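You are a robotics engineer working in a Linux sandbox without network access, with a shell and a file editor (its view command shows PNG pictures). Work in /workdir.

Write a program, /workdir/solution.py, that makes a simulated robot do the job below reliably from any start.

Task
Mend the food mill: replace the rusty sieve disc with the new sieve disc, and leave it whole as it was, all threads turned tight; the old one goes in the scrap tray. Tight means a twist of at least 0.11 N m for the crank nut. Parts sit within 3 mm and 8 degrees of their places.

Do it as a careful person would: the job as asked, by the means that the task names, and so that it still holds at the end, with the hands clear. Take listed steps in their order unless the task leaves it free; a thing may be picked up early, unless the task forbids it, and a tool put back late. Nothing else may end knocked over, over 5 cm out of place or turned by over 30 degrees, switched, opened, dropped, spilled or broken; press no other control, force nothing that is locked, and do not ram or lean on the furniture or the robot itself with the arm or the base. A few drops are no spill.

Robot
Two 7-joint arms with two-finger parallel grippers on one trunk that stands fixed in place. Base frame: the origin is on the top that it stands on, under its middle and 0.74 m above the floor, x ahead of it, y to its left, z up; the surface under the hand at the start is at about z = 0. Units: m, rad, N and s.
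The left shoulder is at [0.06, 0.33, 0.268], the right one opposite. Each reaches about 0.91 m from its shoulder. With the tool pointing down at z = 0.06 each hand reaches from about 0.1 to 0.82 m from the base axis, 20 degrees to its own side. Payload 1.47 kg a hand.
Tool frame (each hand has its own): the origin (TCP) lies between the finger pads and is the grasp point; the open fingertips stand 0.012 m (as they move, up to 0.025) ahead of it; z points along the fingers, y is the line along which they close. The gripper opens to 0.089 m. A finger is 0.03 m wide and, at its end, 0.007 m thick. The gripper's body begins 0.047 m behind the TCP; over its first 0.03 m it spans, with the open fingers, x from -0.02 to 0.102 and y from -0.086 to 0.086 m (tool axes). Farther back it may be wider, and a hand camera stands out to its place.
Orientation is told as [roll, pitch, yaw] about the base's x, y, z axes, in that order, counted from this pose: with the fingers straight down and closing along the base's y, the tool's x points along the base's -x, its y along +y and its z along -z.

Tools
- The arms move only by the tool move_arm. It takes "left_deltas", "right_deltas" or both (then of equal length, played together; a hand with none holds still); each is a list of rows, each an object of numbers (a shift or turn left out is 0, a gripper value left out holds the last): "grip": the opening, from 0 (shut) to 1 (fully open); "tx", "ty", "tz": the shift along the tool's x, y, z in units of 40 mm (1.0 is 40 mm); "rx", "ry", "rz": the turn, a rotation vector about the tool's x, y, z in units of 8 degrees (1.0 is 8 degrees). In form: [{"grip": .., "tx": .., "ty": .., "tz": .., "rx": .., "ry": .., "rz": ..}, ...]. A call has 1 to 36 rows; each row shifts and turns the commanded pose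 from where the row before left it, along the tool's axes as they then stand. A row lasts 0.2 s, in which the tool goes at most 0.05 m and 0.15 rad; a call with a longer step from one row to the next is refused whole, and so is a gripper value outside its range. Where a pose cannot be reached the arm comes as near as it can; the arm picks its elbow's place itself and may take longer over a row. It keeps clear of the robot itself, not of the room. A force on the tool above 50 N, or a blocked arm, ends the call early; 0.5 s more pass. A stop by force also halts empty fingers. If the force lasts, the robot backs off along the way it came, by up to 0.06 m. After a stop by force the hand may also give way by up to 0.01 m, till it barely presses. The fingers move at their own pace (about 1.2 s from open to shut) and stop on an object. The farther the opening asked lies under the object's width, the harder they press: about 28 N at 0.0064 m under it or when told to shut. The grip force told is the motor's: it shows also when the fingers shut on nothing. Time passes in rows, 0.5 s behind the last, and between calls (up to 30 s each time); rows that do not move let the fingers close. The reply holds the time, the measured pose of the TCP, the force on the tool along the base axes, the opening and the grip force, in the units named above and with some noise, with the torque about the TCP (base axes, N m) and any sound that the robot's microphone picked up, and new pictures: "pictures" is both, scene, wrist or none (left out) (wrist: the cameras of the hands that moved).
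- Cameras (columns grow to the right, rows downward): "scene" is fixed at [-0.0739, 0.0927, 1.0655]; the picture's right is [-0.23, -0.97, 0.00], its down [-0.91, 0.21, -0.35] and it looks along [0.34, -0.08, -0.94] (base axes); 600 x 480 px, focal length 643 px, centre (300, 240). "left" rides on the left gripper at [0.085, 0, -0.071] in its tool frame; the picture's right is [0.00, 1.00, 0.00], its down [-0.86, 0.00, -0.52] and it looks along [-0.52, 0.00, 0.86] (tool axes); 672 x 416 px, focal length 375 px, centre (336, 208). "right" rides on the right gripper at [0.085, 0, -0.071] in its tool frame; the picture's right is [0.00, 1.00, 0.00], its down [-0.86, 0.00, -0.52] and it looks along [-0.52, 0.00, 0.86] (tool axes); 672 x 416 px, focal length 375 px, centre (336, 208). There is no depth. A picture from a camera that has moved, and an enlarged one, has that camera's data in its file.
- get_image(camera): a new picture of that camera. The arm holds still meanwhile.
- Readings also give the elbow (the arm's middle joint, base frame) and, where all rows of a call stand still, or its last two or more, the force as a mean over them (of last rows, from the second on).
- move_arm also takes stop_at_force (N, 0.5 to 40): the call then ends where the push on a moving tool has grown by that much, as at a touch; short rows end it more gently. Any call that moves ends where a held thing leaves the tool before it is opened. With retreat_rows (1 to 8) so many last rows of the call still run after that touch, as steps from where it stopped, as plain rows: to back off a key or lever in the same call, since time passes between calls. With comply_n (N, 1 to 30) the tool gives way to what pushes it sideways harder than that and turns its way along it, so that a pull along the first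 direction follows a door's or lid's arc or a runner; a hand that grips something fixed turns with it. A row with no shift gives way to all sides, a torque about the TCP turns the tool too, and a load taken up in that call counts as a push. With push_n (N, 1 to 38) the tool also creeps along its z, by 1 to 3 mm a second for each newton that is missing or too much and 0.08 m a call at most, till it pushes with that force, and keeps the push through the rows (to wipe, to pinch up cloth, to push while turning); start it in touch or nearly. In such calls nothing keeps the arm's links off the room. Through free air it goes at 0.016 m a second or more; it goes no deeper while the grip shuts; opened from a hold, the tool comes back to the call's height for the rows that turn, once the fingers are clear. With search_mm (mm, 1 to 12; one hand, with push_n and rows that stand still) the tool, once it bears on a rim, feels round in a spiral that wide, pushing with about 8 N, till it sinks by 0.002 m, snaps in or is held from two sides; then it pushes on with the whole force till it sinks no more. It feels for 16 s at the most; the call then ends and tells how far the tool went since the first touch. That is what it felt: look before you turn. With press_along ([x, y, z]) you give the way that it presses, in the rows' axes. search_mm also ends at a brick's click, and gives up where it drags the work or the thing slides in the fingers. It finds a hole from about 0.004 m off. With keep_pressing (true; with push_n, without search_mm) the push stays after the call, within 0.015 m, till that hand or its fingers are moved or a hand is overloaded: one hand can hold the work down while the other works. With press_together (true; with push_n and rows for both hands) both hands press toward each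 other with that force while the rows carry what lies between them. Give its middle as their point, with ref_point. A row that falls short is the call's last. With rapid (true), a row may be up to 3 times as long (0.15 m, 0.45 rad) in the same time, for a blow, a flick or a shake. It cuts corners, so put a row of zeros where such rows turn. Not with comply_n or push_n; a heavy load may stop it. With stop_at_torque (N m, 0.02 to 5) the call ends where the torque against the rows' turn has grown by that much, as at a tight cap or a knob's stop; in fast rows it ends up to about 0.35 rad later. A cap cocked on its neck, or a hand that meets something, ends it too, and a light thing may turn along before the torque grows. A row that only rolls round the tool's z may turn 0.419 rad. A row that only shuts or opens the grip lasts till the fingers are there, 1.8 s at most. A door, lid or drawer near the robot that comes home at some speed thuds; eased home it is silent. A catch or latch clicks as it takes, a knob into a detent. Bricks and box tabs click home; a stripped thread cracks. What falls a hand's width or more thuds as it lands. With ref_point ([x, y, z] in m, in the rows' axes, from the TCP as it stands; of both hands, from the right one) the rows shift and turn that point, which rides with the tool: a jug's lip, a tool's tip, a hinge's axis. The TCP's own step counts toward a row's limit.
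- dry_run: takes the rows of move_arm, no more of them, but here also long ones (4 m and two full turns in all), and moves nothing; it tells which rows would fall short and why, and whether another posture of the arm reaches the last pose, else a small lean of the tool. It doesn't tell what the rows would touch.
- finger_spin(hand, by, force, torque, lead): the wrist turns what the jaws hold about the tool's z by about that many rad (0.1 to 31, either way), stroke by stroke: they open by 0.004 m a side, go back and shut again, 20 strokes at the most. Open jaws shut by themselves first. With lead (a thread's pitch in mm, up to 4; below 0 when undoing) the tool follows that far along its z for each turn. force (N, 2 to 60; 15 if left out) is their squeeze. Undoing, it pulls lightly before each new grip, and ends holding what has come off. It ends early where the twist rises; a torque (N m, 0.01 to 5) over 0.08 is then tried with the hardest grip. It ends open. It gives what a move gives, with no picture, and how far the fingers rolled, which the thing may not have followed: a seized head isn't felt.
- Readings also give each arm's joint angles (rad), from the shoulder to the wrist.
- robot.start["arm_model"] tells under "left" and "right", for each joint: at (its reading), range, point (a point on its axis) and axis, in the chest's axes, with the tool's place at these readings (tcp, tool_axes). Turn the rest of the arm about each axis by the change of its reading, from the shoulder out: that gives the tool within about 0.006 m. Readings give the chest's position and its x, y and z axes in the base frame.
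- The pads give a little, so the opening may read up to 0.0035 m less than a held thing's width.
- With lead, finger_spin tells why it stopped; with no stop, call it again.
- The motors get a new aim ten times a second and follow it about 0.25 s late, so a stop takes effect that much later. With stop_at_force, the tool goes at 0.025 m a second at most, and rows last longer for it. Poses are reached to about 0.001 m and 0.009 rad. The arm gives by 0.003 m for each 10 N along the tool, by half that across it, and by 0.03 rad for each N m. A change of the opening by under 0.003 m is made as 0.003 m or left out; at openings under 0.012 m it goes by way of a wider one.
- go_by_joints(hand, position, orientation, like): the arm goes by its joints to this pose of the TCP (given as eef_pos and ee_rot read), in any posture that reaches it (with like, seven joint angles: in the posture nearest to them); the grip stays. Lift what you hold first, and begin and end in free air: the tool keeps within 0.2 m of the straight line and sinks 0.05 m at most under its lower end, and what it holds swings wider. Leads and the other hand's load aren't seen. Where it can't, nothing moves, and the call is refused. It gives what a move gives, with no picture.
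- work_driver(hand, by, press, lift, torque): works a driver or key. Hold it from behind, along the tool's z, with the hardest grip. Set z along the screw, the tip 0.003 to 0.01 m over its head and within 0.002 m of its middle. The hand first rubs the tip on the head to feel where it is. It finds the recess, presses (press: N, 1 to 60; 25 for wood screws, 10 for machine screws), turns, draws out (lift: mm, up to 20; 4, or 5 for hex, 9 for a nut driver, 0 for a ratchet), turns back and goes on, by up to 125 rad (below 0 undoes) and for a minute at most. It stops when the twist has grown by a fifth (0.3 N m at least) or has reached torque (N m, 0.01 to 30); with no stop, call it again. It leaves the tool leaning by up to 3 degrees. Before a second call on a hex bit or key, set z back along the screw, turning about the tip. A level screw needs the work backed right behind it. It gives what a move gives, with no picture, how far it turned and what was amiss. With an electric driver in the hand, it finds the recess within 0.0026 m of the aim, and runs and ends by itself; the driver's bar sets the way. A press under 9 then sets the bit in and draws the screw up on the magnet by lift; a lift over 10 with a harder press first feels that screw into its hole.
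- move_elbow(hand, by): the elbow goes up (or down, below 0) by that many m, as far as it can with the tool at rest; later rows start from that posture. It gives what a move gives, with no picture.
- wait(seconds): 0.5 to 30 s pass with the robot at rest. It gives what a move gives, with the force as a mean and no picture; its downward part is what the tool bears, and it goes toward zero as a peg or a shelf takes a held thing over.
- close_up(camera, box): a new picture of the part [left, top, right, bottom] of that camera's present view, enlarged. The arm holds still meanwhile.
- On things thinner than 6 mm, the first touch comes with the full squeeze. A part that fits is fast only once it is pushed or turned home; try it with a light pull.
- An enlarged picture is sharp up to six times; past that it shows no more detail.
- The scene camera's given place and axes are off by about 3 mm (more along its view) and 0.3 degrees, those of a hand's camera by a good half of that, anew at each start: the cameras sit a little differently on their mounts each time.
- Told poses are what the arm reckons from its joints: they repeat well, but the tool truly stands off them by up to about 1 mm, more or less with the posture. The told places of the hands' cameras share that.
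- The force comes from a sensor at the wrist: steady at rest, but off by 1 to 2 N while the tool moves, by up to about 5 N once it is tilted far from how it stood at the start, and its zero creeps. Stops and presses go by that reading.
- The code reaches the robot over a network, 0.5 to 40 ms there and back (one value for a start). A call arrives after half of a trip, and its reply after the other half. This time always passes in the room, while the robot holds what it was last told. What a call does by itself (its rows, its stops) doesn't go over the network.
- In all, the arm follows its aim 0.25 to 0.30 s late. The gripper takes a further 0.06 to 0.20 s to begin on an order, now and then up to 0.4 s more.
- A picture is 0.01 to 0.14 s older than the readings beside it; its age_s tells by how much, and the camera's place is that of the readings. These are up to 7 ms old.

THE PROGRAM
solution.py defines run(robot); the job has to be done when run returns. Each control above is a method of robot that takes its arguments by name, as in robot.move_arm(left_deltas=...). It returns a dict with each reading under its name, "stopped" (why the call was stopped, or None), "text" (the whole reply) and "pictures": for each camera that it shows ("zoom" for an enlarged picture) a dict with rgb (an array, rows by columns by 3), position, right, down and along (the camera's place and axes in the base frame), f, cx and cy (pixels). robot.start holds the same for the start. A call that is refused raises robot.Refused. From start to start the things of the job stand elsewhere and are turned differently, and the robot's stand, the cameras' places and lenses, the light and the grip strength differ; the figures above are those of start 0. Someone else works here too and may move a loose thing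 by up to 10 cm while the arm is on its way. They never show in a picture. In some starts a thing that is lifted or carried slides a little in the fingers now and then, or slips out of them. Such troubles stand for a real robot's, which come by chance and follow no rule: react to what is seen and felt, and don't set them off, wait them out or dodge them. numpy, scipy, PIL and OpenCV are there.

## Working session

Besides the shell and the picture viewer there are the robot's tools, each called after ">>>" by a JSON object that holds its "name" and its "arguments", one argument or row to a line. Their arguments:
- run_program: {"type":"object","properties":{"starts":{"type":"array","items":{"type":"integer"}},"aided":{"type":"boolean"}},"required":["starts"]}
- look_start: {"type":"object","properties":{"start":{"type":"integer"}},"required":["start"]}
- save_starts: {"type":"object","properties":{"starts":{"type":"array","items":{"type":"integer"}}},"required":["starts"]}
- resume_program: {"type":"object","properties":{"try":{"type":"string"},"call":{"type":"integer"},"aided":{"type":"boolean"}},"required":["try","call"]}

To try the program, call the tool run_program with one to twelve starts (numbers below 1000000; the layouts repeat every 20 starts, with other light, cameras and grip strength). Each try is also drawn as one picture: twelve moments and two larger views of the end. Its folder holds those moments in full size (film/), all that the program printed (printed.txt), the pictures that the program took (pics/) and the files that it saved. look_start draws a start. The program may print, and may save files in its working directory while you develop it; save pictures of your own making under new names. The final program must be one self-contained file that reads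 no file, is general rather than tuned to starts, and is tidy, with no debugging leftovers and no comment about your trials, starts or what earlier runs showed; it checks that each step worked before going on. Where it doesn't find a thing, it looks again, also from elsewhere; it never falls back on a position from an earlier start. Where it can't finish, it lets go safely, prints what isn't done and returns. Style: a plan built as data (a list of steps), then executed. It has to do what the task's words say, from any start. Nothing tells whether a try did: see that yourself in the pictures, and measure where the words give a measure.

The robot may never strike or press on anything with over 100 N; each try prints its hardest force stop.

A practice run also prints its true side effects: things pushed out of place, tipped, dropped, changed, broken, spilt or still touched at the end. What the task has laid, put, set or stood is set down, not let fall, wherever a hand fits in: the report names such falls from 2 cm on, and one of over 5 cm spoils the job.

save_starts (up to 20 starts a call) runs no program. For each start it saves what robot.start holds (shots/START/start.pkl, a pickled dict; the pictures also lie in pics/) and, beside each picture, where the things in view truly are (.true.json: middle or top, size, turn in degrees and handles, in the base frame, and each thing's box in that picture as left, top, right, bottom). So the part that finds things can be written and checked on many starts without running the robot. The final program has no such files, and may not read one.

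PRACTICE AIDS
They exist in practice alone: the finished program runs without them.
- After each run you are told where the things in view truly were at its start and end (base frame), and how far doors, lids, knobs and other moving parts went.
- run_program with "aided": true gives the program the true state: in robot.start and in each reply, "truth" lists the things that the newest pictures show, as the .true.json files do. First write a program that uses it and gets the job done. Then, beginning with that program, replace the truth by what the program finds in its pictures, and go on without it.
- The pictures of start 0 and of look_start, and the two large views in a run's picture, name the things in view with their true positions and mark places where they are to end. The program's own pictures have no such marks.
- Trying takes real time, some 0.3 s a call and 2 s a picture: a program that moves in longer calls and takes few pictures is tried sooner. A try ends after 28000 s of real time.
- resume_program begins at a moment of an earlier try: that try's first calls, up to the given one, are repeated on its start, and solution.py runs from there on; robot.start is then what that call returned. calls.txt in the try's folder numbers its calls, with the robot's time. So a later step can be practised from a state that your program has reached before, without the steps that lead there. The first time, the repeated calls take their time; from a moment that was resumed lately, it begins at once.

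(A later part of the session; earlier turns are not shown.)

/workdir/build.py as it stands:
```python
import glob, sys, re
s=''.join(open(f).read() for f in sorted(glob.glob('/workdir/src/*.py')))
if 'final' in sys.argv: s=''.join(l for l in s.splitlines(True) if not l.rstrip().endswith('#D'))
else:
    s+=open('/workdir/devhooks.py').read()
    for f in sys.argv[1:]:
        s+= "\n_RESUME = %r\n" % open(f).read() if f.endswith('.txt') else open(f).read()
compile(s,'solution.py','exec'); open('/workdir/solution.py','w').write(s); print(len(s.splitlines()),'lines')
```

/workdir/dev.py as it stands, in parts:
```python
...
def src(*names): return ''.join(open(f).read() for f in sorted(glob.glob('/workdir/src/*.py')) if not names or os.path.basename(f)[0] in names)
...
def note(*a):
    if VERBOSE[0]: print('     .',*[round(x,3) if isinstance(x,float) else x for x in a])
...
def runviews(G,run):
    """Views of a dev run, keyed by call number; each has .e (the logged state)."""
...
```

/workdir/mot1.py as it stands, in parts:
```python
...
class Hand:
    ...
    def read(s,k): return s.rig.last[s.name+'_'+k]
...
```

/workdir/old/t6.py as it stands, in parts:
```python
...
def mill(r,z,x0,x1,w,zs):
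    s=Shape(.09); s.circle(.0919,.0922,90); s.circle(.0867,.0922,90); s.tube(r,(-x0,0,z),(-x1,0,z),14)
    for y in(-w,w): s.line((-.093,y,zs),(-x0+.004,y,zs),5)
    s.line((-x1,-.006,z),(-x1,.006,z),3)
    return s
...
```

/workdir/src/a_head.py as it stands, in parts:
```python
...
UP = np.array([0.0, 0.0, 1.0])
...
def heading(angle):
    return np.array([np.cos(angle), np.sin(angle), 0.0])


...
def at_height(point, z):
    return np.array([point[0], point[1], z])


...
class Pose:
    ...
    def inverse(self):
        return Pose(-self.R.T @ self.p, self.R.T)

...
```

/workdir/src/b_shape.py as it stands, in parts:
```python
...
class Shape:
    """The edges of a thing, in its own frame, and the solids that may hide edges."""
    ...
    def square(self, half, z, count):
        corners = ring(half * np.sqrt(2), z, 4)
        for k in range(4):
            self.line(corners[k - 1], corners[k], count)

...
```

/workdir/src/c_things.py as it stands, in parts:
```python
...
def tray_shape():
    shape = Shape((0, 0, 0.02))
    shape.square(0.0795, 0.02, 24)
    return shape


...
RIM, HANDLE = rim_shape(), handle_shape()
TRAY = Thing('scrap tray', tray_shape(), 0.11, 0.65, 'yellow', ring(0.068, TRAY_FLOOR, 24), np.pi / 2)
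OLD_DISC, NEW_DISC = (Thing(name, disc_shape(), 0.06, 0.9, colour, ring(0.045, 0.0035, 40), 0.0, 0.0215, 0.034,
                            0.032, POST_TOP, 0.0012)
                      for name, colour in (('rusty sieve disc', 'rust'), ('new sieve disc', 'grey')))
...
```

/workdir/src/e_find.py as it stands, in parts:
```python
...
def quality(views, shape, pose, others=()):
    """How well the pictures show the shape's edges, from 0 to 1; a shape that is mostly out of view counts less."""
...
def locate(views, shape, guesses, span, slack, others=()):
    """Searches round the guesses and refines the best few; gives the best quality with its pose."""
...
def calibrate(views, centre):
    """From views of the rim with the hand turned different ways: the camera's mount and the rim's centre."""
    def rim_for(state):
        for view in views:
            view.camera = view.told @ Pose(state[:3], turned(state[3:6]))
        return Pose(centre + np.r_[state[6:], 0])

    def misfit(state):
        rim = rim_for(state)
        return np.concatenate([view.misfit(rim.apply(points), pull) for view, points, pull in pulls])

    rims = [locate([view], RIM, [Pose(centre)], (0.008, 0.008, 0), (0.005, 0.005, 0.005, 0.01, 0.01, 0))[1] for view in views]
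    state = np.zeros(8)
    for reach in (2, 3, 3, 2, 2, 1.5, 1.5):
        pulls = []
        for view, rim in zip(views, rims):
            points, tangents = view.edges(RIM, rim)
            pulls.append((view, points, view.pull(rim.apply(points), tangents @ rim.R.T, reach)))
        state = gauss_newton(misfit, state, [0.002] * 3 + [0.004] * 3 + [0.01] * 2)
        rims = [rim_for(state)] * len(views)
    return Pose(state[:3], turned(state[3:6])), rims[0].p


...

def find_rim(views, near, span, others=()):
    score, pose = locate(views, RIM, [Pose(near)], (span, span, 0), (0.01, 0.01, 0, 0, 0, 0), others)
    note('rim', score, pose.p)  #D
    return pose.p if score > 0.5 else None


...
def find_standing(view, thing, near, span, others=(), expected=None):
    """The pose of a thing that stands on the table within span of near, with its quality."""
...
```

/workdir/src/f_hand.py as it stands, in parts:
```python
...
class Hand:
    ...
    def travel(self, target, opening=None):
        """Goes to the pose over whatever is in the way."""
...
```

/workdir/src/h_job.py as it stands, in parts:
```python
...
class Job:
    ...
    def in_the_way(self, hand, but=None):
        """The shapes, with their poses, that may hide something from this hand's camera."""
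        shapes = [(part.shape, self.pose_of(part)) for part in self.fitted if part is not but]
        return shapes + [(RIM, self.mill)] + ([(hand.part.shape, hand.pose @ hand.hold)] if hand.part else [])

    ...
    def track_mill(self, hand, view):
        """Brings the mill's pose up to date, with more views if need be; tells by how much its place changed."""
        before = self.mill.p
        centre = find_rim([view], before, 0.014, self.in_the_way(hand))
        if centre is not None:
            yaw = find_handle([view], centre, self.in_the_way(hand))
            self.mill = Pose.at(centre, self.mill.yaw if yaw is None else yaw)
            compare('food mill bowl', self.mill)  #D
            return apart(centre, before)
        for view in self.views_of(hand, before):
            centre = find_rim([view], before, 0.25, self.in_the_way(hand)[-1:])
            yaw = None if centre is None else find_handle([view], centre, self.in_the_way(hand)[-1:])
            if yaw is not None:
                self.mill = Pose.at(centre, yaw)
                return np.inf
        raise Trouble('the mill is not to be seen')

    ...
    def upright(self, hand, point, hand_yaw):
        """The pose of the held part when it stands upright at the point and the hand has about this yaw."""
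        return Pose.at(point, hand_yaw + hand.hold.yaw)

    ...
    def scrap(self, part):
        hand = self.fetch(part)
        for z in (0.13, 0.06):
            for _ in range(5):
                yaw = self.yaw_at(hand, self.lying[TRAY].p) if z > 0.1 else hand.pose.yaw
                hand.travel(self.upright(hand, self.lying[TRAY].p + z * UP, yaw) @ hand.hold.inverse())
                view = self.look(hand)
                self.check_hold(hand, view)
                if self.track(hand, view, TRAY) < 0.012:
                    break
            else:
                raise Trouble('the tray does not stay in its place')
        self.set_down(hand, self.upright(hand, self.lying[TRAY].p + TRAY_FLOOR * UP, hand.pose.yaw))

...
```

View /workdir/a.png

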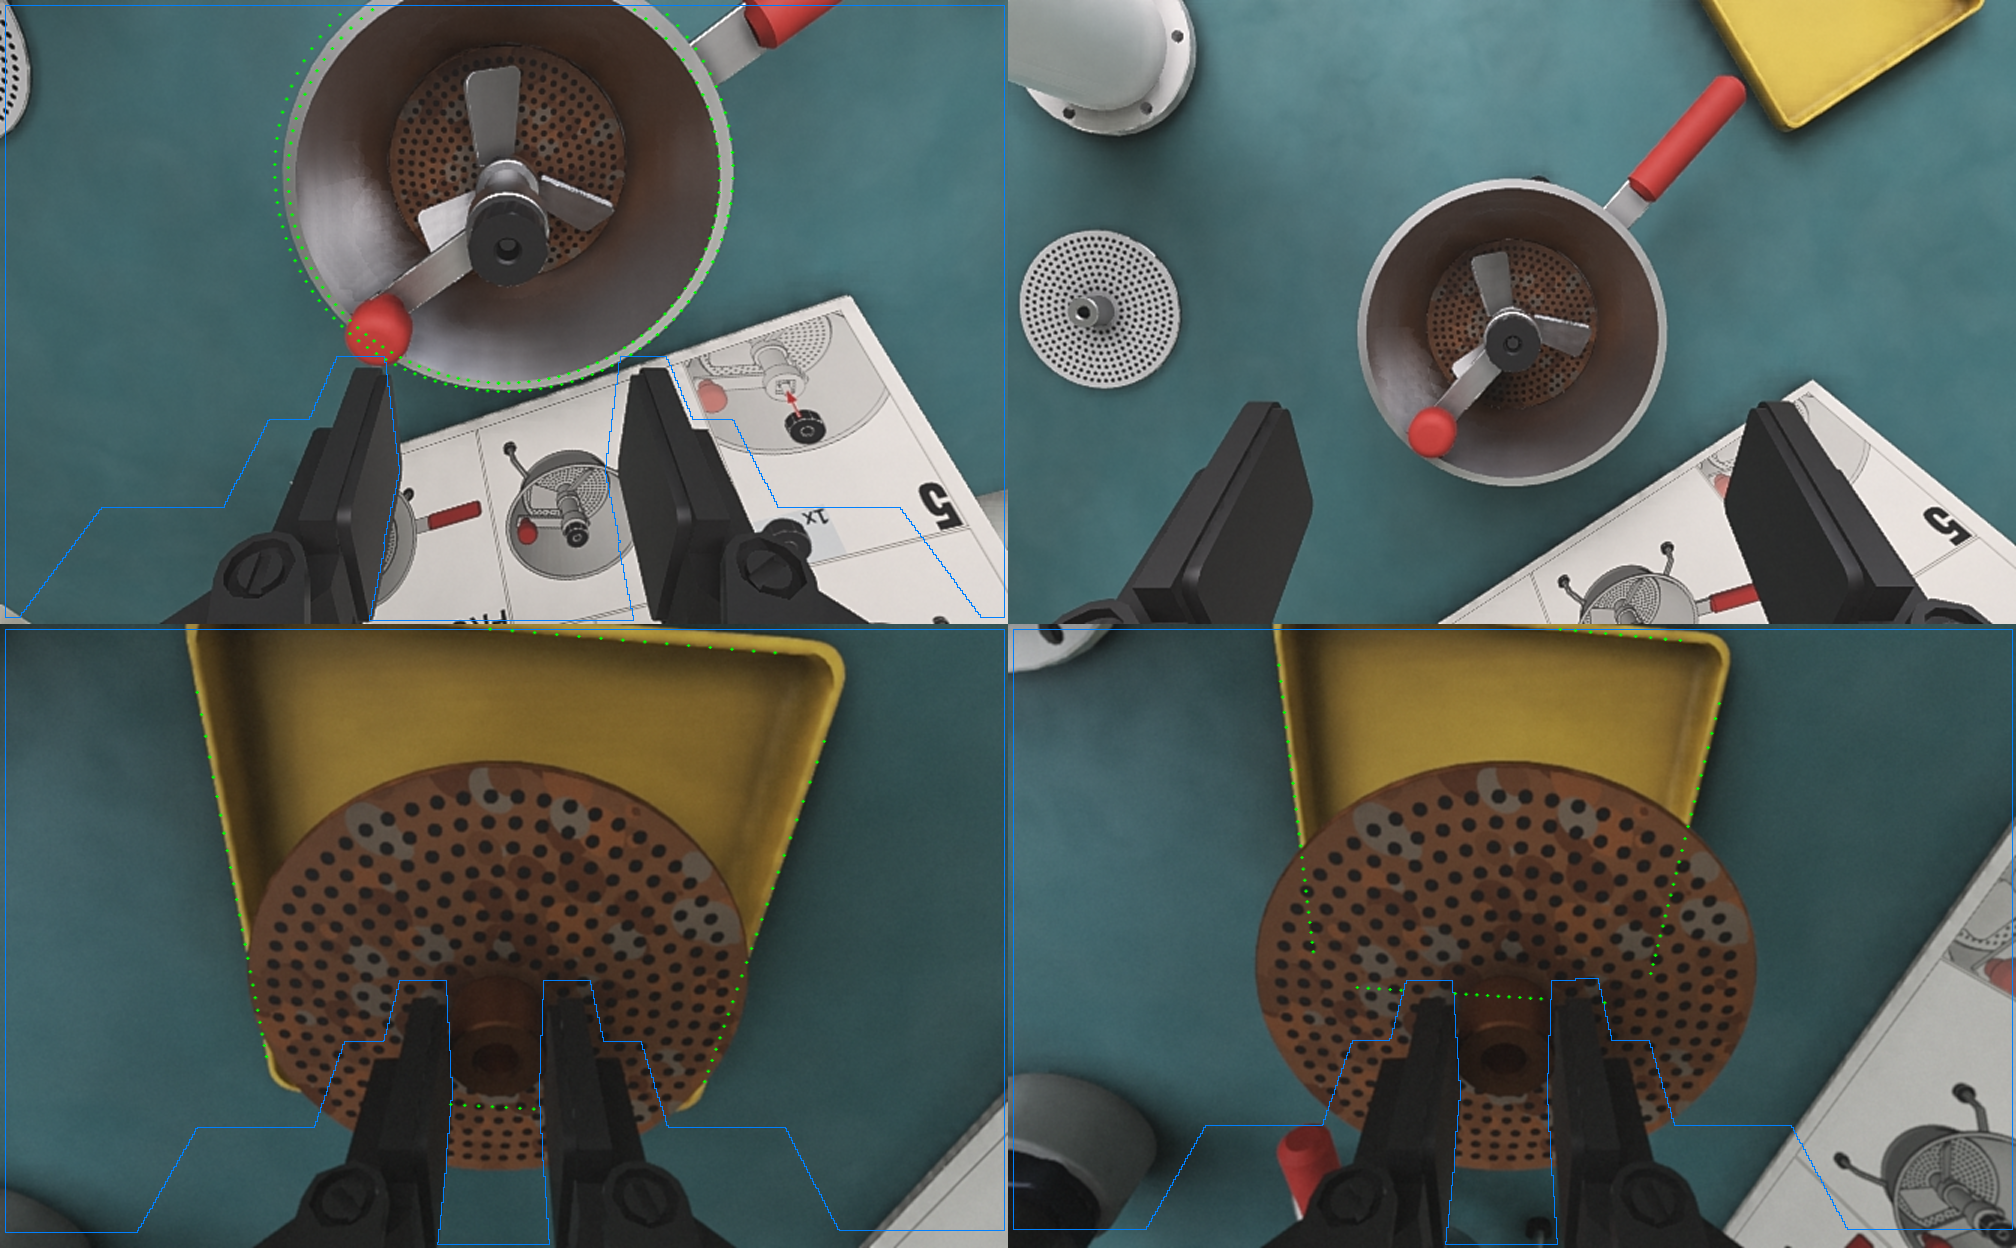

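```bash
cd /workdir && cat > t4.py <<'E'
from dev import *
exec(src('a','b','c','d','e')); G=globals()
V=runviews(G,'015_start8'); W=runviews(G,'015_start17')
for n in (13,17,21):
    v=V(n); print(locate([v],RIM,[v.mill],(.014,.014,.008),(.01,.01,.005,0,0,0)))
# tray profile
for n in (116,118,123):
  w=W(n); c=Pose(np.array([.2503,.2195,0]))
  for z in (.02,.004):
    out=[]
    for half in np.arange(.066,.084,.001):
        s=Shape((0,0,0)); s.square(half,z,24); out.append(round(quality([w],s,c,[(OLD_DISC.shape,w.hand_pose@w.hold)] if w.part else ()),2))
    print(n,z,out)
print(np.arange(.066,.084,.001))
E
python3 t4.py
```

```text
(0.7944916486740112, Pose(p=array([ 0.3835, -0.1958, -0.0034]), R=array([[ 0.2616,  0.9652,  0.    ],
       [-0.9652,  0.2616,  0.    ],
       [ 0.    ,  0.    ,  1.    ]])))
(0.7989243865013123, Pose(p=array([ 0.3835, -0.1956, -0.0033]), R=array([[ 0.2598,  0.9657,  0.    ],
       [-0.9657,  0.2598,  0.    ],
       [ 0.    ,  0.    ,  1.    ]])))
(0.7955989241600037, Pose(p=array([ 0.3831, -0.1956, -0.0035]), R=array([[ 0.2603,  0.9655,  0.    ],
       [-0.9655,  0.2603,  0.    ],
       [ 0.    ,  0.    ,  1.    ]])))
116 0.02 [0.18, 0.18, 0.22, 0.16, 0.13, 0.25, 0.39, 0.33, 0.25, 0.27, 0.62, 0.83, 0.66, 0.85, 0.96, 0.67, 0.27, 0.17]
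116 0.004 [0.11, 0.16, 0.21, 0.27, 0.29, 0.33, 0.29, 0.28, 0.21, 0.23, 0.43, 0.53, 0.36, 0.27, 0.23, 0.32, 0.7, 0.85]
118 0.02 [0.08, 0.07, 0.05, 0.08, 0.13, 0.15, 0.16, 0.2, 0.14, 0.1, 0.3, 0.82, 0.6, 0.63, 0.84, 0.45, 0.2, 0.18]
118 0.004 [0.06, 0.08, 0.12, 0.18, 0.2, 0.19, 0.14, 0.15, 0.1, 0.09, 0.39, 0.36, 0.19, 0.24, 0.28, 0.13, 0.12, 0.15]
123 0.02 [0.19, 0.17, 0.07, 0.09, 0.18, 0.22, 0.21, 0.21, 0.19, 0.13, 0.4, 0.77, 0.62, 0.81, 0.93, 0.65, 0.32, 0.16]
123 0.004 [0.15, 0.13, 0.14, 0.19, 0.2, 0.2, 0.18, 0.19, 0.15, 0.08, 0.23, 0.34, 0.29, 0.23, 0.18, 0.16, 0.12, 0.31]
[0.066 0.067 0.068 0.069 0.07  0.071 0.072 0.073 0.074 0.075 0.076 0.077 0.078 0.079 0.08  0.081 0.082 0.083]
```

```bash
cd /workdir && cat > ed.py <<'E'
def sub(f,a,b,n=1):
    f='/workdir/src/'+f if '/' not in f else f
    s=open(f).read(); assert s.count(a)>=1,(f,a); assert n==0 or s.count(a)==1,('ambiguous',f,a); open(f,'w').write(s.replace(a,b))
E
python3 - <<'E'
from ed import sub
sub('c_things.py',"    shape.square(0.0795, 0.02, 24)\n","    shape.square(0.0798, 0.02, 24)\n    shape.square(0.0772, 0.02, 16)\n")
sub('e_find.py',"""def find_rim(views, near, span, others=()):
    score, pose = locate(views, RIM, [Pose(near)], (span, span, 0), (0.01, 0.01, 0, 0, 0, 0), others)
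    note('rim', score, pose.p)  #D
    return pose.p if score > 0.5 else None
""",'''def find_rim(views, near, span, others=(), depth=0.0):
    """The foot of the mill's axis, within span of near; depth is the doubt about the camera's height."""
    score, pose = locate(views, RIM, [Pose(near)], (span, span, depth), (0.01, 0.01, depth, 0, 0, 0), others)
    note('rim', score, pose.p)  #D
    return at_height(pose.p, 0.0) if score > 0.5 else None
''')
sub('e_find.py',"(0.008, 0.008, 0), (0.005, 0.005, 0.005, 0.01, 0.01, 0))[1]","(0.008, 0.008, 0.006), (0.005, 0.005, 0.005, 0.01, 0.01, 0))[1]")
sub('e_find.py',"[0.002] * 3 + [0.004] * 3","[0.003] * 3 + [0.004] * 3")
sub('h_job.py',"centre = find_rim([view], before, 0.014, self.in_the_way(hand))","centre = find_rim([view], before, 0.014, self.in_the_way(hand), depth=0.0 if hand.mount else 0.007)")
E
cat > t4.py <<'E'
from dev import *
exec(src('a','b','c','d','e')); G=globals()
V=runviews(G,'015_start8'); W=runviews(G,'015_start17')
for n in (13,17,21):
    v=V(n); find_rim([v],v.mill.p+[.005,-.007,0],.014,depth=.007)
for n in (116,118):
    w=W(n); print(find_standing(w,TRAY,w.lying[TRAY].p,.1,[(OLD_DISC.shape,w.hand_pose@w.hold)],w.lying[TRAY])[1].p)
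for n in V.ns[:4]: find_standing(V(n),TRAY,np.array([.32,0,0]),.6)
E
python3 t4.py; python3 build.py
```

```text
     . rim 0.796 [ 0.3835 -0.1958 -0.0034]
     . rim 0.795 [ 0.3835 -0.1956 -0.0033]
     . rim 0.798 [ 0.3831 -0.1956 -0.0035]
     . standing scrap tray [(0.78, array([0.25 , 0.216, 0.   ]), True)]
[0.2505 0.2163 0.    ]
     . standing scrap tray [(0.75, array([0.251, 0.217, 0.   ]), True)]
[0.2506 0.2166 0.    ]
     . standing scrap tray [(0.93, array([0.303, 0.122, 0.   ]), True), (0.31, array([ 0.485,  0.552, -0.   ]), False), (0.77, array([ 0.624, -0.096, -0.   ]), False), (0.24, array([0.221, 0.562, 0.   ]), False)]
     . standing scrap tray [(0.95, array([0.303, 0.121, 0.   ]), True), (0.54, array([0.341, 0.519, 0.   ]), False), (0.78, array([ 0.623, -0.099,  0.   ]), False)]
     . standing scrap tray [(0.32, array([ 0.399, -0.209,  0.   ]), False), (0.33, array([ 0.621, -0.276,  0.   ]), False), (0.8, array([0.298, 0.119, 0.   ]), True), (0.18, array([ 0.192, -0.414,  0.   ]), False), (0.2, array([ 0.179, -0.43 ,  0.   ]), False)]
     . standing scrap tray [(0.33, array([ 0.418, -0.182,  0.   ]), False), (0.58, array([ 0.616, -0.102,  0.   ]), False), (0.77, array([ 0.621, -0.372,  0.   ]), False), (0.37, array([0.296, 0.093, 0.   ]), False)]
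1554 lines
```

```bash
cd /workdir && python3 - <<'E'
from ed import sub
sub('h_job.py',"                hand.travel(self.upright(hand, self.lying[TRAY].p + z * UP, yaw) @ hand.hold.inverse())\n","                point = self.lying[TRAY].p + z * UP - 0.025 * heading(yaw)      # so that three of its sides are in view\n                hand.travel(self.upright(hand, point, yaw) @ hand.hold.inverse())\n")
E
python3 build.py
```

```text
1555 lines
```

>>> {"name": "run_program", "arguments": {
  "starts": [8,0,1,3,4,5],
  "aided": true
}}

```text
start 8: the program ran to its end; ended at 731 s after 372 calls; force stops 0; side effects: none; picture: runs/016_start8/film.png
truly, at the start (base frame, m): food mill bowl middle [0.379, -0.146, 0.059], turned -75.0 degrees; sieve disc middle [0.209, -0.45, 0.01], turned -15.0 degrees; mill paddle middle [0.386, -0.206, 0.07], turned -75.0 degrees; mill crank middle [0.393, -0.228, 0.11], turned -75.0 degrees; crank nut middle [0.384, -0.197, 0.117], turned -75.0 degrees; rusty sieve disc middle [0.384, -0.197, 0.042], turned -75.0 degrees; scrap tray inside top [0.3, 0.12, 0.004], turned -90.0 degrees; scrap tray middle [0.3, 0.12, 0.01], turned -90.0 degrees; leaflet middle [0.647, -0.24, 0.133], turned -89.0 degrees
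truly, at the end (base frame, m): food mill bowl middle [0.376, -0.145, 0.059], turned -74.0 degrees; sieve disc middle [0.209, -0.45, 0.01], turned -15.0 degrees; mill paddle middle [0.264, -0.61, 0.034], turned -54.0 degrees; mill crank middle [0.17, -0.111, 0.017], turned -108.0 degrees; crank nut middle [0.381, -0.421, 0.009], turned 2.0 degrees; rusty sieve disc middle [0.51, 0.09, 0.01], turned 93.0 degrees
]
  [345 678s]    truth rusty sieve disc err mm [ 0.3 -0.6 -0.5] yaw 68.8 69.0 tilt 0.2 0 at [0.28, 0.114, 0.14]
  [345 678s] standing scrap tray [(0.93, array([ 0.299,  0.121, -0.   ]), False)]
  [348 682s] standing scrap tray [(0.22, array([0.209, 0.124, 0.   ]), False), (0.24, array([0.372, 0.084, 0.   ]), False), (0.71, array([ 0.618, -0.104, -0.   ]), False)]
  [350 686s] standing scrap tray [(0.21, array([0.306, 0.219, 0.   ]), False), (0.19, array([0.35 , 0.095, 0.   ]), False), (0.4, array([ 0.387, -0.23 ,  0.   ]), False)]
  [352 692s] standing scrap tray [(0.6, array([0.303, 0.122, 0.   ]), True), (0.77, array([ 0.623, -0.095,  0.   ]), False), (0.28, array([0.493, 0.199, 0.   ]), False), (0.22, array([0.307, 0.305, 0.   ]), False)]
  [355 696s] held rusty sieve disc 0.7565 [  2.1  -0.2 -40.1] [-1.4 -1.8 -0. ] | 0.756 [  2.1  -0.2 -40.2] [-1.4 -1.8  0. ]
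  [355 696s]    truth rusty sieve disc err mm [-0.3 -0.5 -0.6] yaw 68.9 69.0 tilt 0.1 0 at [0.28, 0.113, 0.141]
  [355 696s] standing scrap tray [(0.92, array([0.299, 0.121, 0.   ]), False)]
  [358 701s] standing scrap tray [(0.22, array([ 0.216,  0.115, -0.   ]), False), (0.23, array([0.405, 0.138, 0.   ]), False), (0.72, array([ 0.619, -0.104,  0.   ]), False)]
  [360 705s] standing scrap tray [(0.23, array([0.338, 0.19 , 0.   ]), False), (0.11, array([0.164, 0.506, 0.   ]), False), (0.38, array([ 0.387, -0.23 ,  0.   ]), False)]
  [362 710s] standing scrap tray [(0.61, array([ 0.303,  0.122, -0.   ]), True), (0.75, array([ 0.623, -0.095,  0.   ]), False), (0.27, array([0.493, 0.198, 0.   ]), False), (0.22, array([0.307, 0.304, 0.   ]), False)]
put the rusty disc in the scrap tray: the tray does not stay in its place
  [362 710s] ===== let go safely
  [362 710s] spot [0.51 0.09 0.  ] 0.3699
  [365 716s] held rusty sieve disc 0.7569 [  2.3  -0.5 -39.8] [-1.8 -2.1  0. ] | 0.7702 [  2.3  -0.6 -39.6] [-1.7 -1.9 -0. ]
  [365 716s]    truth rusty sieve disc err mm [ 0.7 -0.2  0.2] yaw 92.6 93.0 tilt 0.6 0 at [0.51, 0.09, 0.09]
  [365 716s] ground 12 12
  [367 721s] contact -0.0
  [370 724s] near rusty sieve disc 0.8191 [510.7  89.8   0. ] 92.7289 [0. 0. 0.]
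  [370 724s]    truth rusty sieve disc err mm [ 0.7 -0.2  0. ] yaw 92.7 93.0 tilt 0.0 0 at [0.51, 0.09, 0.01]
Not done: put the rusty disc in the scrap tray; put the new disc in; put the paddle back; put the crank back; start the crank nut on its thread; turn the crank nut tight; check that the mill is whole; take the hands clear
  [372 731s] end

start 0: the program ran to its end; ended at 153 s after 66 calls; force stops 0; side effects: mill nut is still touched; picture: runs/016_start0/film.png
truly, at the start (base frame, m): food mill bowl middle [0.265, -0.015, 0.059], turned -142.0 degrees; sieve disc middle [0.349, -0.301, 0.01], turned -163.0 degrees; mill paddle middle [0.212, -0.045, 0.07], turned -142.0 degrees; mill crank middle [0.193, -0.059, 0.11], turned -142.0 degrees; crank nut middle [0.219, -0.04, 0.117], turned -142.0 degrees; rusty sieve disc middle [0.219, -0.04, 0.042], turned -142.0 degrees; scrap tray inside top [0.3, 0.27, 0.004], turned -90.0 degrees; leaflet middle [0.572, -0.148, 0.133], turned -88.0 degrees; scrap tray middle [0.3, 0.27, 0.01], turned -90.0 degrees
truly, at the end (base frame, m): food mill bowl middle [0.261, -0.008, 0.059], turned -134.0 degrees; sieve disc middle [0.349, -0.301, 0.01], turned -163.0 degrees; mill paddle middle [0.213, -0.045, 0.07], turned -129.0 degrees; mill crank middle [0.197, -0.066, 0.106], turned -129.0 degrees; crank nut middle [0.11, 0.15, 0.112], turned -148.0 degrees; rusty sieve disc middle [0.219, -0.039, 0.042], turned -134.0 degrees; scrap tray inside top [0.3, 0.27, 0.004], turned -90.0 degrees; scrap tray middle [0.3, 0.27, 0.01], turned -90.0 degrees
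0.779 [218.7 -39.3 108.7] -141.9216 [0. 0. 0.]
  [24 44s]    truth crank nut err mm [-0.3  0.7  0.2] yaw -141.9 -142.0 tilt 0.0 0 at [0.219, -0.04, 0.117]
  [29 53s] undo 0.0 True [ 0.2181 -0.0397  0.1375] 0.1375 [0.5, 0.1, 0.3] 0.03 -2.515
  [32 63s] undo 3.973 True [ 0.2189 -0.0392  0.1372] 0.1368 [0.5, -0.1, -7.6] 0.0281 -2.449
  [35 74s] undo 9.159 True [ 0.2194 -0.0396  0.1406] 0.1406 [-0.6, -1.6, 0.1] 0.0296 -2.442
  [38 84s] undo 14.352 True [ 0.2192 -0.038   0.1396] 0.1396 [-0.1, -0.4, 0.0] 0.0292 -2.447
  [41 93s] undo 19.549 True [ 0.219  -0.0407  0.1409] 0.141 [-1.7, -2.9, 0.8] 0.0289 -2.447
  [44 103s] undo 24.744 True [ 0.2191 -0.0385  0.1426] 0.1426 [-1.3, -2.6, 0.3] 0.03 -2.435
  [47 114s] undo 29.918 True [ 0.2193 -0.0391  0.1425] 0.1418 [0.0, -0.4, -7.2] 0.0281 -2.436
  [50 125s] undo 35.106 False [ 0.2202 -0.0382  0.1519] 0.1458 [0.1, 0.0, -0.1] 0.03 -2.414
  [51 127s] spot [0.11 0.15 0.  ] 0.2907
undo the crank nut and lay it aside: the right hand fell short of [0.11  0.15  0.107]
  [54 136s] ===== undo the crank nut and lay it aside
  [54 136s] spot [0.11 0.15 0.  ] 0.2907
undo the crank nut and lay it aside: the right hand fell short of [0.11  0.15  0.107]
  [56 139s] ===== undo the crank nut and lay it aside
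  [56 139s] spot [0.11 0.15 0.  ] 0.2907
undo the crank nut and lay it aside: the right hand fell short of [0.11  0.15  0.107]
  [58 142s] ===== undo the crank nut and lay it aside
  [58 142s] spot [0.11 0.15 0.  ] 0.2907
undo the crank nut and lay it aside: the right hand fell short of [0.11  0.15  0.107]
  [60 145s] ===== undo the crank nut and lay it aside
  [60 145s] spot [0.11 0.15 0.  ] 0.2907
undo the crank nut and lay it aside: the right hand fell short of [0.11  0.15  0.107]
  [61 146s] ===== let go safely
  [61 146s] spot [0.11 0.15 0.  ] 0.2907
let go safely: the right hand fell short of [0.11  0.15  0.107]
  [63 149s] ===== let go safely
  [63 149s] spot [0.11 0.15 0.  ] 0.2907
let go safely: the right hand fell short of [0.11  0.15  0.107]
  [65 152s] ===== let go safely
  [65 152s] spot [0.11 0.15 0.  ] 0.2907
let go safely: the right hand fell short of [0.11  0.15  0.107]
Not done: undo the crank nut and lay it aside; lift the crank off and lay it aside; lift the paddle out and lay it aside; put the rusty disc in the scrap tray; put the new disc in; put the paddle back; put the crank back; start the crank nut on its thread; turn the crank nut tight; check that the mill is whole; take the hands clear
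  [66 153s] end

start 1: the program ran to its end; ended at 124 s after 55 calls; force stops 0; side effects: none; picture: runs/016_start1/film.png
truly, at the start (base frame, m): food mill bowl middle [0.208, -0.015, 0.059], turned -85.0 degrees; sieve disc middle [0.336, -0.268, 0.01], turned 176.0 degrees; mill paddle middle [0.203, -0.075, 0.07], turned -85.0 degrees; mill crank middle [0.206, -0.099, 0.11], turned -85.0 degrees; crank nut middle [0.203, -0.066, 0.117], turned -85.0 degrees; rusty sieve disc middle [0.203, -0.066, 0.042], turned -85.0 degrees; scrap tray inside top [0.3, 0.27, 0.004], turned -90.0 degrees; leaflet middle [0.601, 0.019, 0.133], turned -109.0 degrees; scrap tray middle [0.3, 0.27, 0.01], turned -90.0 degrees
truly, at the end (base frame, m): food mill bowl middle [0.208, -0.015, 0.059], turned -85.0 degrees; sieve disc middle [0.336, -0.268, 0.01], turned 176.0 degrees; mill paddle middle [0.203, -0.075, 0.07], turned -85.0 degrees; mill crank middle [0.206, -0.099, 0.11], turned -85.0 degrees; crank nut middle [0.203, -0.066, 0.117], turned -85.0 degrees; rusty sieve disc middle [0.203, -0.066, 0.042], turned -85.0 degrees; scrap tray inside top [0.3, 0.27, 0.004], turned -90.0 degrees
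andle 0.2029 -86.5372
note how the mill is built: the views of the mill do not agree
  [36 76s] ===== note how the mill is built
  [39 85s] rim 0.8727 [ 0.2057 -0.0673 -0.0017]
  [39 85s] handle 0.1538 -86.7494
  [39 85s]    truth food mill bowl err mm [ 1.7 -0.5 -0. ] yaw -85.8 -85.0 tilt 0.0 0 at [0.208, -0.015, 0.059]
  [41 89s] rim 0.815 [ 0.2045 -0.0681 -0.0015]
  [41 89s] handle 0 None
  [41 89s]    truth food mill bowl err mm [ 0.5 -1.3 -0. ] yaw -85.8 -85.0 tilt 0.0 0 at [0.208, -0.015, 0.059]
  [43 93s] rim 0.857 [ 0.2033 -0.0665 -0.0013]
  [43 93s] handle 0.9137 -85.7802
  [43 93s]    truth food mill bowl err mm [-0.7  0.3 -0. ] yaw -85.8 -85.0 tilt 0.0 0 at [0.208, -0.015, 0.059]
  [45 96s] rim 0.951 [ 0.205  -0.0656 -0.0012]
  [45 96s] handle 0.1046 -86.667
  [45 96s]    truth food mill bowl err mm [ 1.   1.3 -0. ] yaw -85.8 -85.0 tilt 0.0 0 at [0.208, -0.015, 0.059]
  [45 96s] mount right [ 0.6 -0.5 -1.8] [-0.0842  0.0229  0.    ] [0.87, 0.81, 0.85, 0.94]
  [45 96s] handle 0.1957 -86.5552
note how the mill is built: the views of the mill do not agree
  [45 96s] ===== note how the mill is built
  [48 106s] rim 0.8696 [ 0.2058 -0.0672 -0.0017]
  [48 106s] handle 0.1564 -86.8065
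  [48 106s]    truth food mill bowl err mm [ 1.8 -0.3 -0. ] yaw -85.8 -85.0 tilt 0.0 0 at [0.208, -0.015, 0.059]
  [50 110s] rim 0.8284 [ 0.2042 -0.0681 -0.0016]
  [50 110s] handle 0 None
  [50 110s]    truth food mill bowl err mm [ 0.2 -1.2 -0. ] yaw -85.8 -85.0 tilt 0.0 0 at [0.208, -0.015, 0.059]
  [52 113s] rim 0.8595 [ 0.2036 -0.0665 -0.0014]
  [52 113s] handle 0.9275 -85.8186
  [52 113s]    truth food mill bowl err mm [-0.4  0.3 -0. ] yaw -85.8 -85.0 tilt 0.0 0 at [0.208, -0.015, 0.059]
  [54 117s] rim 0.9466 [ 0.2054 -0.0655 -0.0013]
  [54 117s] handle 0.1021 -86.6706
  [54 117s]    truth food mill bowl err mm [ 1.4  1.3 -0. ] yaw -85.8 -85.0 tilt 0.0 0 at [0.208, -0.015, 0.059]
  [54 117s] mount right [ 1.5 -0.4 -1.8] [-0.067 -0.145 -0.   ] [0.86, 0.83, 0.85, 0.94]
  [54 117s] handle 0.1599 -86.6109
note how the mill is built: the views of the mill do not agree
  [54 117s] ===== let go safely
Not done: note how the mill is built; undo the crank nut and lay it aside; lift the crank off and lay it aside; lift the paddle out and lay it aside; put the rusty disc in the scrap tray; put the new disc in; put the paddle back; put the crank back; start the crank nut on its thread; turn the crank nut tight; check that the mill is whole; take the hands clear
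  [55 124s] end

start 3: the program ran to its end; ended at 246 s after 114 calls; force stops 0; side effects: none; picture: runs/016_start3/film.png
truly, at the start (base frame, m): food mill bowl middle [0.247, -0.044, 0.059], turned -110.0 degrees; sieve disc middle [0.303, -0.353, 0.01], turned -136.0 degrees; mill paddle middle [0.219, -0.097, 0.07], turned -110.0 degrees; mill crank middle [0.211, -0.119, 0.11], turned -110.0 degrees; crank nut middle [0.222, -0.089, 0.117], turned -110.0 degrees; rusty sieve disc middle [0.222, -0.089, 0.042], turned -110.0 degrees; leaflet middle [0.608, -0.1, 0.133], turned -75.0 degrees; scrap tray middle [0.3, 0.27, 0.01], turned -90.0 degrees
truly, at the end (base frame, m): food mill bowl middle [0.247, -0.043, 0.059], turned -111.0 degrees; sieve disc middle [0.303, -0.353, 0.01], turned -136.0 degrees; mill paddle middle [0.237, -0.545, 0.034], turned -58.0 degrees; mill crank middle [0.084, 0.122, 0.017], turned -145.0 degrees; crank nut middle [0.401, -0.221, 0.009], turned 74.0 degrees; rusty sieve disc middle [0.221, -0.088, 0.042], turned -111.0 degrees; scrap tray inside top [0.3, 0.27, 0.004], turned -90.0 degrees
 -65.1] [3.  1.9 0. ]
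  [89 194s]    truth paddle err mm [-0.2 -0.7  1.1] yaw -153.5 -146.0 tilt 0.5 1 at [0.453, -0.394, 0.113]
  [89 194s] ground 43 33
lift the paddle out and lay it aside: something lies on the chosen place
  [90 198s] ===== lift the paddle out and lay it aside
  [90 198s] spot [ 0.42 -0.11  0.  ] 0.5076
  [93 203s] held paddle 0.2852 [  1.4   0.1 -63.5] [-1.1 -0.4  0. ] | 0.3201 [ -1.9  -0.1 -71.4] [8.8 5.  0. ]
lift the paddle out and lay it aside: the paddle is not to be seen in the fingers
  [94 206s] ===== lift the paddle out and lay it aside
  [94 206s] spot [ 0.42 -0.11  0.  ] 0.5076
  [96 208s] held paddle 0.3485 [ -1.2   0.2 -63.5] [ 0.7133  0.5903 -0.    ] | 0.2576 [ -9.3   0.1 -66.6] [10.1  5.8  0. ]
  [96 208s]    truth paddle err mm [-2.  -0.9  0. ] yaw 138.6 145.0 tilt 0.5 1 at [0.414, -0.105, 0.114]
  [96 208s] ground 43 33
lift the paddle out and lay it aside: something lies on the chosen place
  [97 212s] ===== lift the paddle out and lay it aside
  [97 212s] spot [0.38 0.03 0.  ] 0.5361
  [100 219s] held paddle 0.3269 [ -0.8  -0.  -63.5] [0.5192 0.2218 0.    ] | 0.317 [  3.    0.1 -66.3] [ 0.4012  0.2163 -0.    ]
lift the paddle out and lay it aside: the paddle is not to be seen in the fingers
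  [101 223s] ===== lift the paddle out and lay it aside
  [101 223s] spot [0.38 0.03 0.  ] 0.5361
  [103 225s] held paddle 0.3422 [ -0.9  -0.1 -63.5] [0.401  0.1447 0.    ] | 0.336 [  3.    0.1 -66.5] [ 0.4187  0.1914 -0.    ]
  [103 225s]    truth paddle err mm [0.2 0.7 1.1] yaw -37.4 -32.0 tilt 0.5 1 at [0.387, 0.024, 0.113]
  [103 225s] ground 43 34
lift the paddle out and lay it aside: something lies on the chosen place
  [103 225s] ===== let go safely
  [103 225s] spot [ 0.23 -0.54  0.  ] 0.5498
  [107 234s] held paddle 0.1082 [ -1.7  -0.1 -63.5] [1.1 0.4 0. ] | 0.3872 [  3.1  -0.2 -71.8] [ 0.2956 -0.0945 -0.    ]
  [107 234s]    truth paddle err mm [-1.8 -1.9 -2.9] yaw -61.5 -58.0 tilt 0.2 0 at [0.235, -0.549, 0.108]
  [107 234s] ground 40 33
  [109 239s] contact -0.0023
  [112 242s] near paddle 0.7211 [ 231.8 -537.1   -0. ] -58.3372 [ 0.  0. -0.]
  [112 242s]    truth paddle err mm [-0.4  0.2 -0. ] yaw -58.3 -58.0 tilt 0.0 0 at [0.237, -0.545, 0.034]
Not done: lift the paddle out and lay it aside; put the rusty disc in the scrap tray; put the new disc in; put the paddle back; put the crank back; start the crank nut on its thread; turn the crank nut tight; check that the mill is whole; take the hands clear
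  [114 246s] end

start 4: the program ran to its end; ended at 990 s after 495 calls; force stops 0; side effects: none; picture: runs/016_start4/film.png
truly, at the start (base frame, m): food mill bowl middle [0.317, 0.02, 0.059], turned -95.0 degrees; sieve disc middle [0.338, -0.249, 0.01], turned -3.0 degrees; mill paddle middle [0.303, -0.039, 0.07], turned -95.0 degrees; mill crank middle [0.301, -0.063, 0.11], turned -95.0 degrees; crank nut middle [0.304, -0.031, 0.117], turned -95.0 degrees; rusty sieve disc middle [0.304, -0.031, 0.042], turned -95.0 degrees; scrap tray inside top [0.3, 0.27, 0.004], turned -90.0 degrees; leaflet middle [0.592, -0.022, 0.133], turned -105.0 degrees; scrap tray middle [0.3, 0.27, 0.01], turned -90.0 degrees
truly, at the end (base frame, m): food mill bowl middle [0.317, 0.02, 0.059], turned -93.0 degrees; sieve disc middle [0.338, -0.249, 0.01], turned -3.0 degrees; mill paddle middle [0.301, -0.442, 0.034], turned -167.0 degrees; mill crank middle [0.446, -0.4, 0.017], turned -139.0 degrees; crank nut middle [0.149, 0.131, 0.009], turned -85.0 degrees; rusty sieve disc middle [0.119, -0.149, 0.01], turned 163.0 degrees; scrap tray inside top [0.3, 0.27, 0.004], turned -90.0 degrees
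 0.17 , 0.   ]), False)]
  [468 933s] standing scrap tray [(0.29, array([0.106, 0.654, 0.   ]), False), (0.24, array([0.21 , 0.312, 0.   ]), False), (0.27, array([0.269, 0.171, 0.   ]), False)]
  [470 935s] standing scrap tray [(0.66, array([0.304, 0.269, 0.   ]), True), (0.24, array([ 0.3  , -0.062, -0.   ]), False)]
  [473 944s] held rusty sieve disc 0.7433 [ -0.3   1.6 -39.8] [-0.1487 -0.6684 -0.    ] | 0.7432 [ -0.3   1.6 -39.9] [-0.1449 -0.6694  0.    ]
  [473 944s]    truth rusty sieve disc err mm [ 2.1 -0.4  0.2] yaw -113.3 -105.0 tilt 0.3 0 at [0.317, 0.289, 0.14]
  [473 944s] standing scrap tray [(0.84, array([0.302, 0.27 , 0.   ]), False)]
  [476 948s] standing scrap tray [(0.64, array([0.602, 0.113, 0.   ]), False), (0.25, array([0.401, 0.285, 0.   ]), False), (0.22, array([0.318, 0.32 , 0.   ]), False), (0.23, array([0.207, 0.26 , 0.   ]), False)]
  [478 952s] standing scrap tray [(0.21, array([0.354, 0.327, 0.   ]), False), (0.19, array([0.368, 0.283, 0.   ]), False), (0.34, array([ 0.315, -0.059,  0.   ]), False)]
  [480 957s] standing scrap tray [(0.14, array([0.068, 0.616, 0.   ]), False), (0.34, array([ 0.313, -0.055,  0.   ]), False), (0.44, array([ 0.571, -0.017,  0.   ]), False), (0.3, array([0.304, 0.379, 0.   ]), False), (0.3, array([0.301, 0.273, 0.   ]), False)]
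  [482 960s] standing scrap tray [(0.74, array([0.114, 0.659, 0.   ]), False), (0.24, array([0.218, 0.337, 0.   ]), False), (0.25, array([0.272, 0.173, 0.   ]), False)]
  [484 962s] standing scrap tray [(0.66, array([ 0.304,  0.268, -0.   ]), True), (0.23, array([ 0.298, -0.04 ,  0.   ]), False)]
put the rusty disc in the scrap tray: the tray does not stay in its place
  [484 962s] ===== let go safely
  [484 962s] spot [ 0.12 -0.15  0.  ] 0.282
  [487 970s] held rusty sieve disc 0.4724 [ -0.9   0.9 -39.4] [-0.2143  0.0729  0.    ] | 0.417 [ -2.9   1.3 -37.2] [0.0997 0.7005 0.    ]
  [487 970s]    truth rusty sieve disc err mm [ 0.3 -1.3  0.2] yaw 155.3 163.0 tilt 0.6 0 at [0.121, -0.148, 0.09]
  [487 970s] ground 11 11
  [489 975s] contact 0.0
  [492 978s] near rusty sieve disc 0.8061 [ 120.  -149.5    0. ] 155.0908 [0. 0. 0.]
  [492 978s]    truth rusty sieve disc err mm [ 1.  -0.5 -0. ] yaw 155.1 163.0 tilt 0.0 0 at [0.119, -0.149, 0.01]
Not done: put the rusty disc in the scrap tray; put the new disc in; put the paddle back; put the crank back; start the crank nut on its thread; turn the crank nut tight; check that the mill is whole; take the hands clear
  [495 990s] end

start 5: the program ran to its end; ended at 876 s after 468 calls; force stops 0; side effects: none; picture: runs/016_start5/film.png
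truly, at the start (base frame, m): food mill bowl middle [0.38, -0.017, 0.059], turned -60.0 degrees; mill paddle middle [0.402, -0.074, 0.07], turned -60.0 degrees; mill crank middle [0.414, -0.094, 0.11], turned -60.0 degrees; crank nut middle [0.398, -0.066, 0.117], turned -60.0 degrees; rusty sieve disc middle [0.398, -0.066, 0.042], turned -60.0 degrees; scrap tray inside top [0.3, 0.27, 0.004], turned -90.0 degrees; leaflet middle [0.668, -0.004, 0.133], turned -89.0 degrees; scrap tray middle [0.3, 0.27, 0.01], turned -90.0 degrees
truly, at the end (base frame, m): food mill bowl middle [0.375, -0.016, 0.059], turned -60.0 degrees; sieve disc middle [0.197, -0.311, 0.01], turned 17.0 degrees; mill paddle middle [0.177, -0.019, 0.034], turned -107.0 degrees; crank nut middle [0.34, -0.28, 0.009], turned -105.0 degrees; rusty sieve disc middle [0.459, 0.136, 0.01], turned -47.0 degrees; scrap tray inside top [0.3, 0.27, 0.004], turned -90.0 degrees
), False), (0.37, array([ 0.426, -0.082,  0.   ]), False), (0.23, array([0.271, 0.174, 0.   ]), False), (0.27, array([0.455, 0.161, 0.   ]), False)]
  [443 826s] standing scrap tray [(0.59, array([0.299, 0.27 , 0.   ]), True), (0.25, array([ 0.342, -0.081,  0.   ]), False), (0.24, array([ 0.294, -0.001,  0.   ]), False)]
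  [446 831s] held rusty sieve disc 0.7201 [  2.3   1.1 -40.4] [-2.2 -2.2 -0. ] | 0.72 [  2.3   1.1 -40.4] [-2.2 -2.2 -0. ]
  [446 831s]    truth rusty sieve disc err mm [-1.4  0.2  0.2] yaw 114.2 112.0 tilt 0.3 0 at [0.293, 0.246, 0.14]
  [446 831s] standing scrap tray [(0.92, array([0.299, 0.27 , 0.   ]), False)]
  [449 836s] standing scrap tray [(0.23, array([0.378, 0.265, 0.   ]), False), (0.24, array([0.313, 0.217, 0.   ]), False)]
  [451 839s] standing scrap tray [(0.61, array([0.639, 0.13 , 0.   ]), False), (0.22, array([0.365, 0.269, 0.   ]), False), (0.22, array([0.284, 0.337, 0.   ]), False), (0.12, array([0.292, 0.65 , 0.   ]), False), (0.41, array([ 0.403, -0.11 ,  0.   ]), False)]
  [453 846s] standing scrap tray [(0.3, array([ 0.381, -0.101,  0.   ]), False), (0.23, array([ 0.311,  0.409, -0.   ]), False), (0.26, array([0.382, 0.204, 0.   ]), False), (0.3, array([0.302, 0.269, 0.   ]), False)]
  [455 848s] standing scrap tray [(0.84, array([0.115, 0.662, 0.   ]), False), (0.29, array([0.198, 0.285, 0.   ]), False), (0.38, array([ 0.425, -0.082,  0.   ]), False), (0.23, array([0.262, 0.182, 0.   ]), False), (0.28, array([0.402, 0.142, 0.   ]), False)]
  [457 851s] standing scrap tray [(0.62, array([0.299, 0.27 , 0.   ]), True), (0.24, array([ 0.294, -0.003,  0.   ]), False)]
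put the rusty disc in the scrap tray: the tray does not stay in its place
  [457 851s] ===== let go safely
  [457 851s] spot [0.46 0.14 0.  ] 0.4162
  [461 862s] held rusty sieve disc 0.2235 [  2.4   1.  -40.4] [-1.8 -1.8 -0. ] | 0.422 [ -0.6   0.9 -37.4] [-1.2 -1.  -0. ]
  [461 862s]    truth rusty sieve disc err mm [0.3 3.5 3. ] yaw -45.2 -47.0 tilt 2.0 1 at [0.459, 0.14, 0.09]
  [461 862s] ground 9 9
  [463 866s] contact 0.003
  [466 870s] near rusty sieve disc 0.7537 [458.5 137.3   0. ] -45.1955 [0. 0. 0.]
  [466 870s]    truth rusty sieve disc err mm [-0.5  1.3  0. ] yaw -45.2 -47.0 tilt 0.0 0 at [0.459, 0.136, 0.01]
Not done: put the rusty disc in the scrap tray; put the new disc in; put the paddle back; put the crank back; start the crank nut on its thread; turn the crank nut tight; check that the mill is whole; take the hands clear
  [468 876s] end
```

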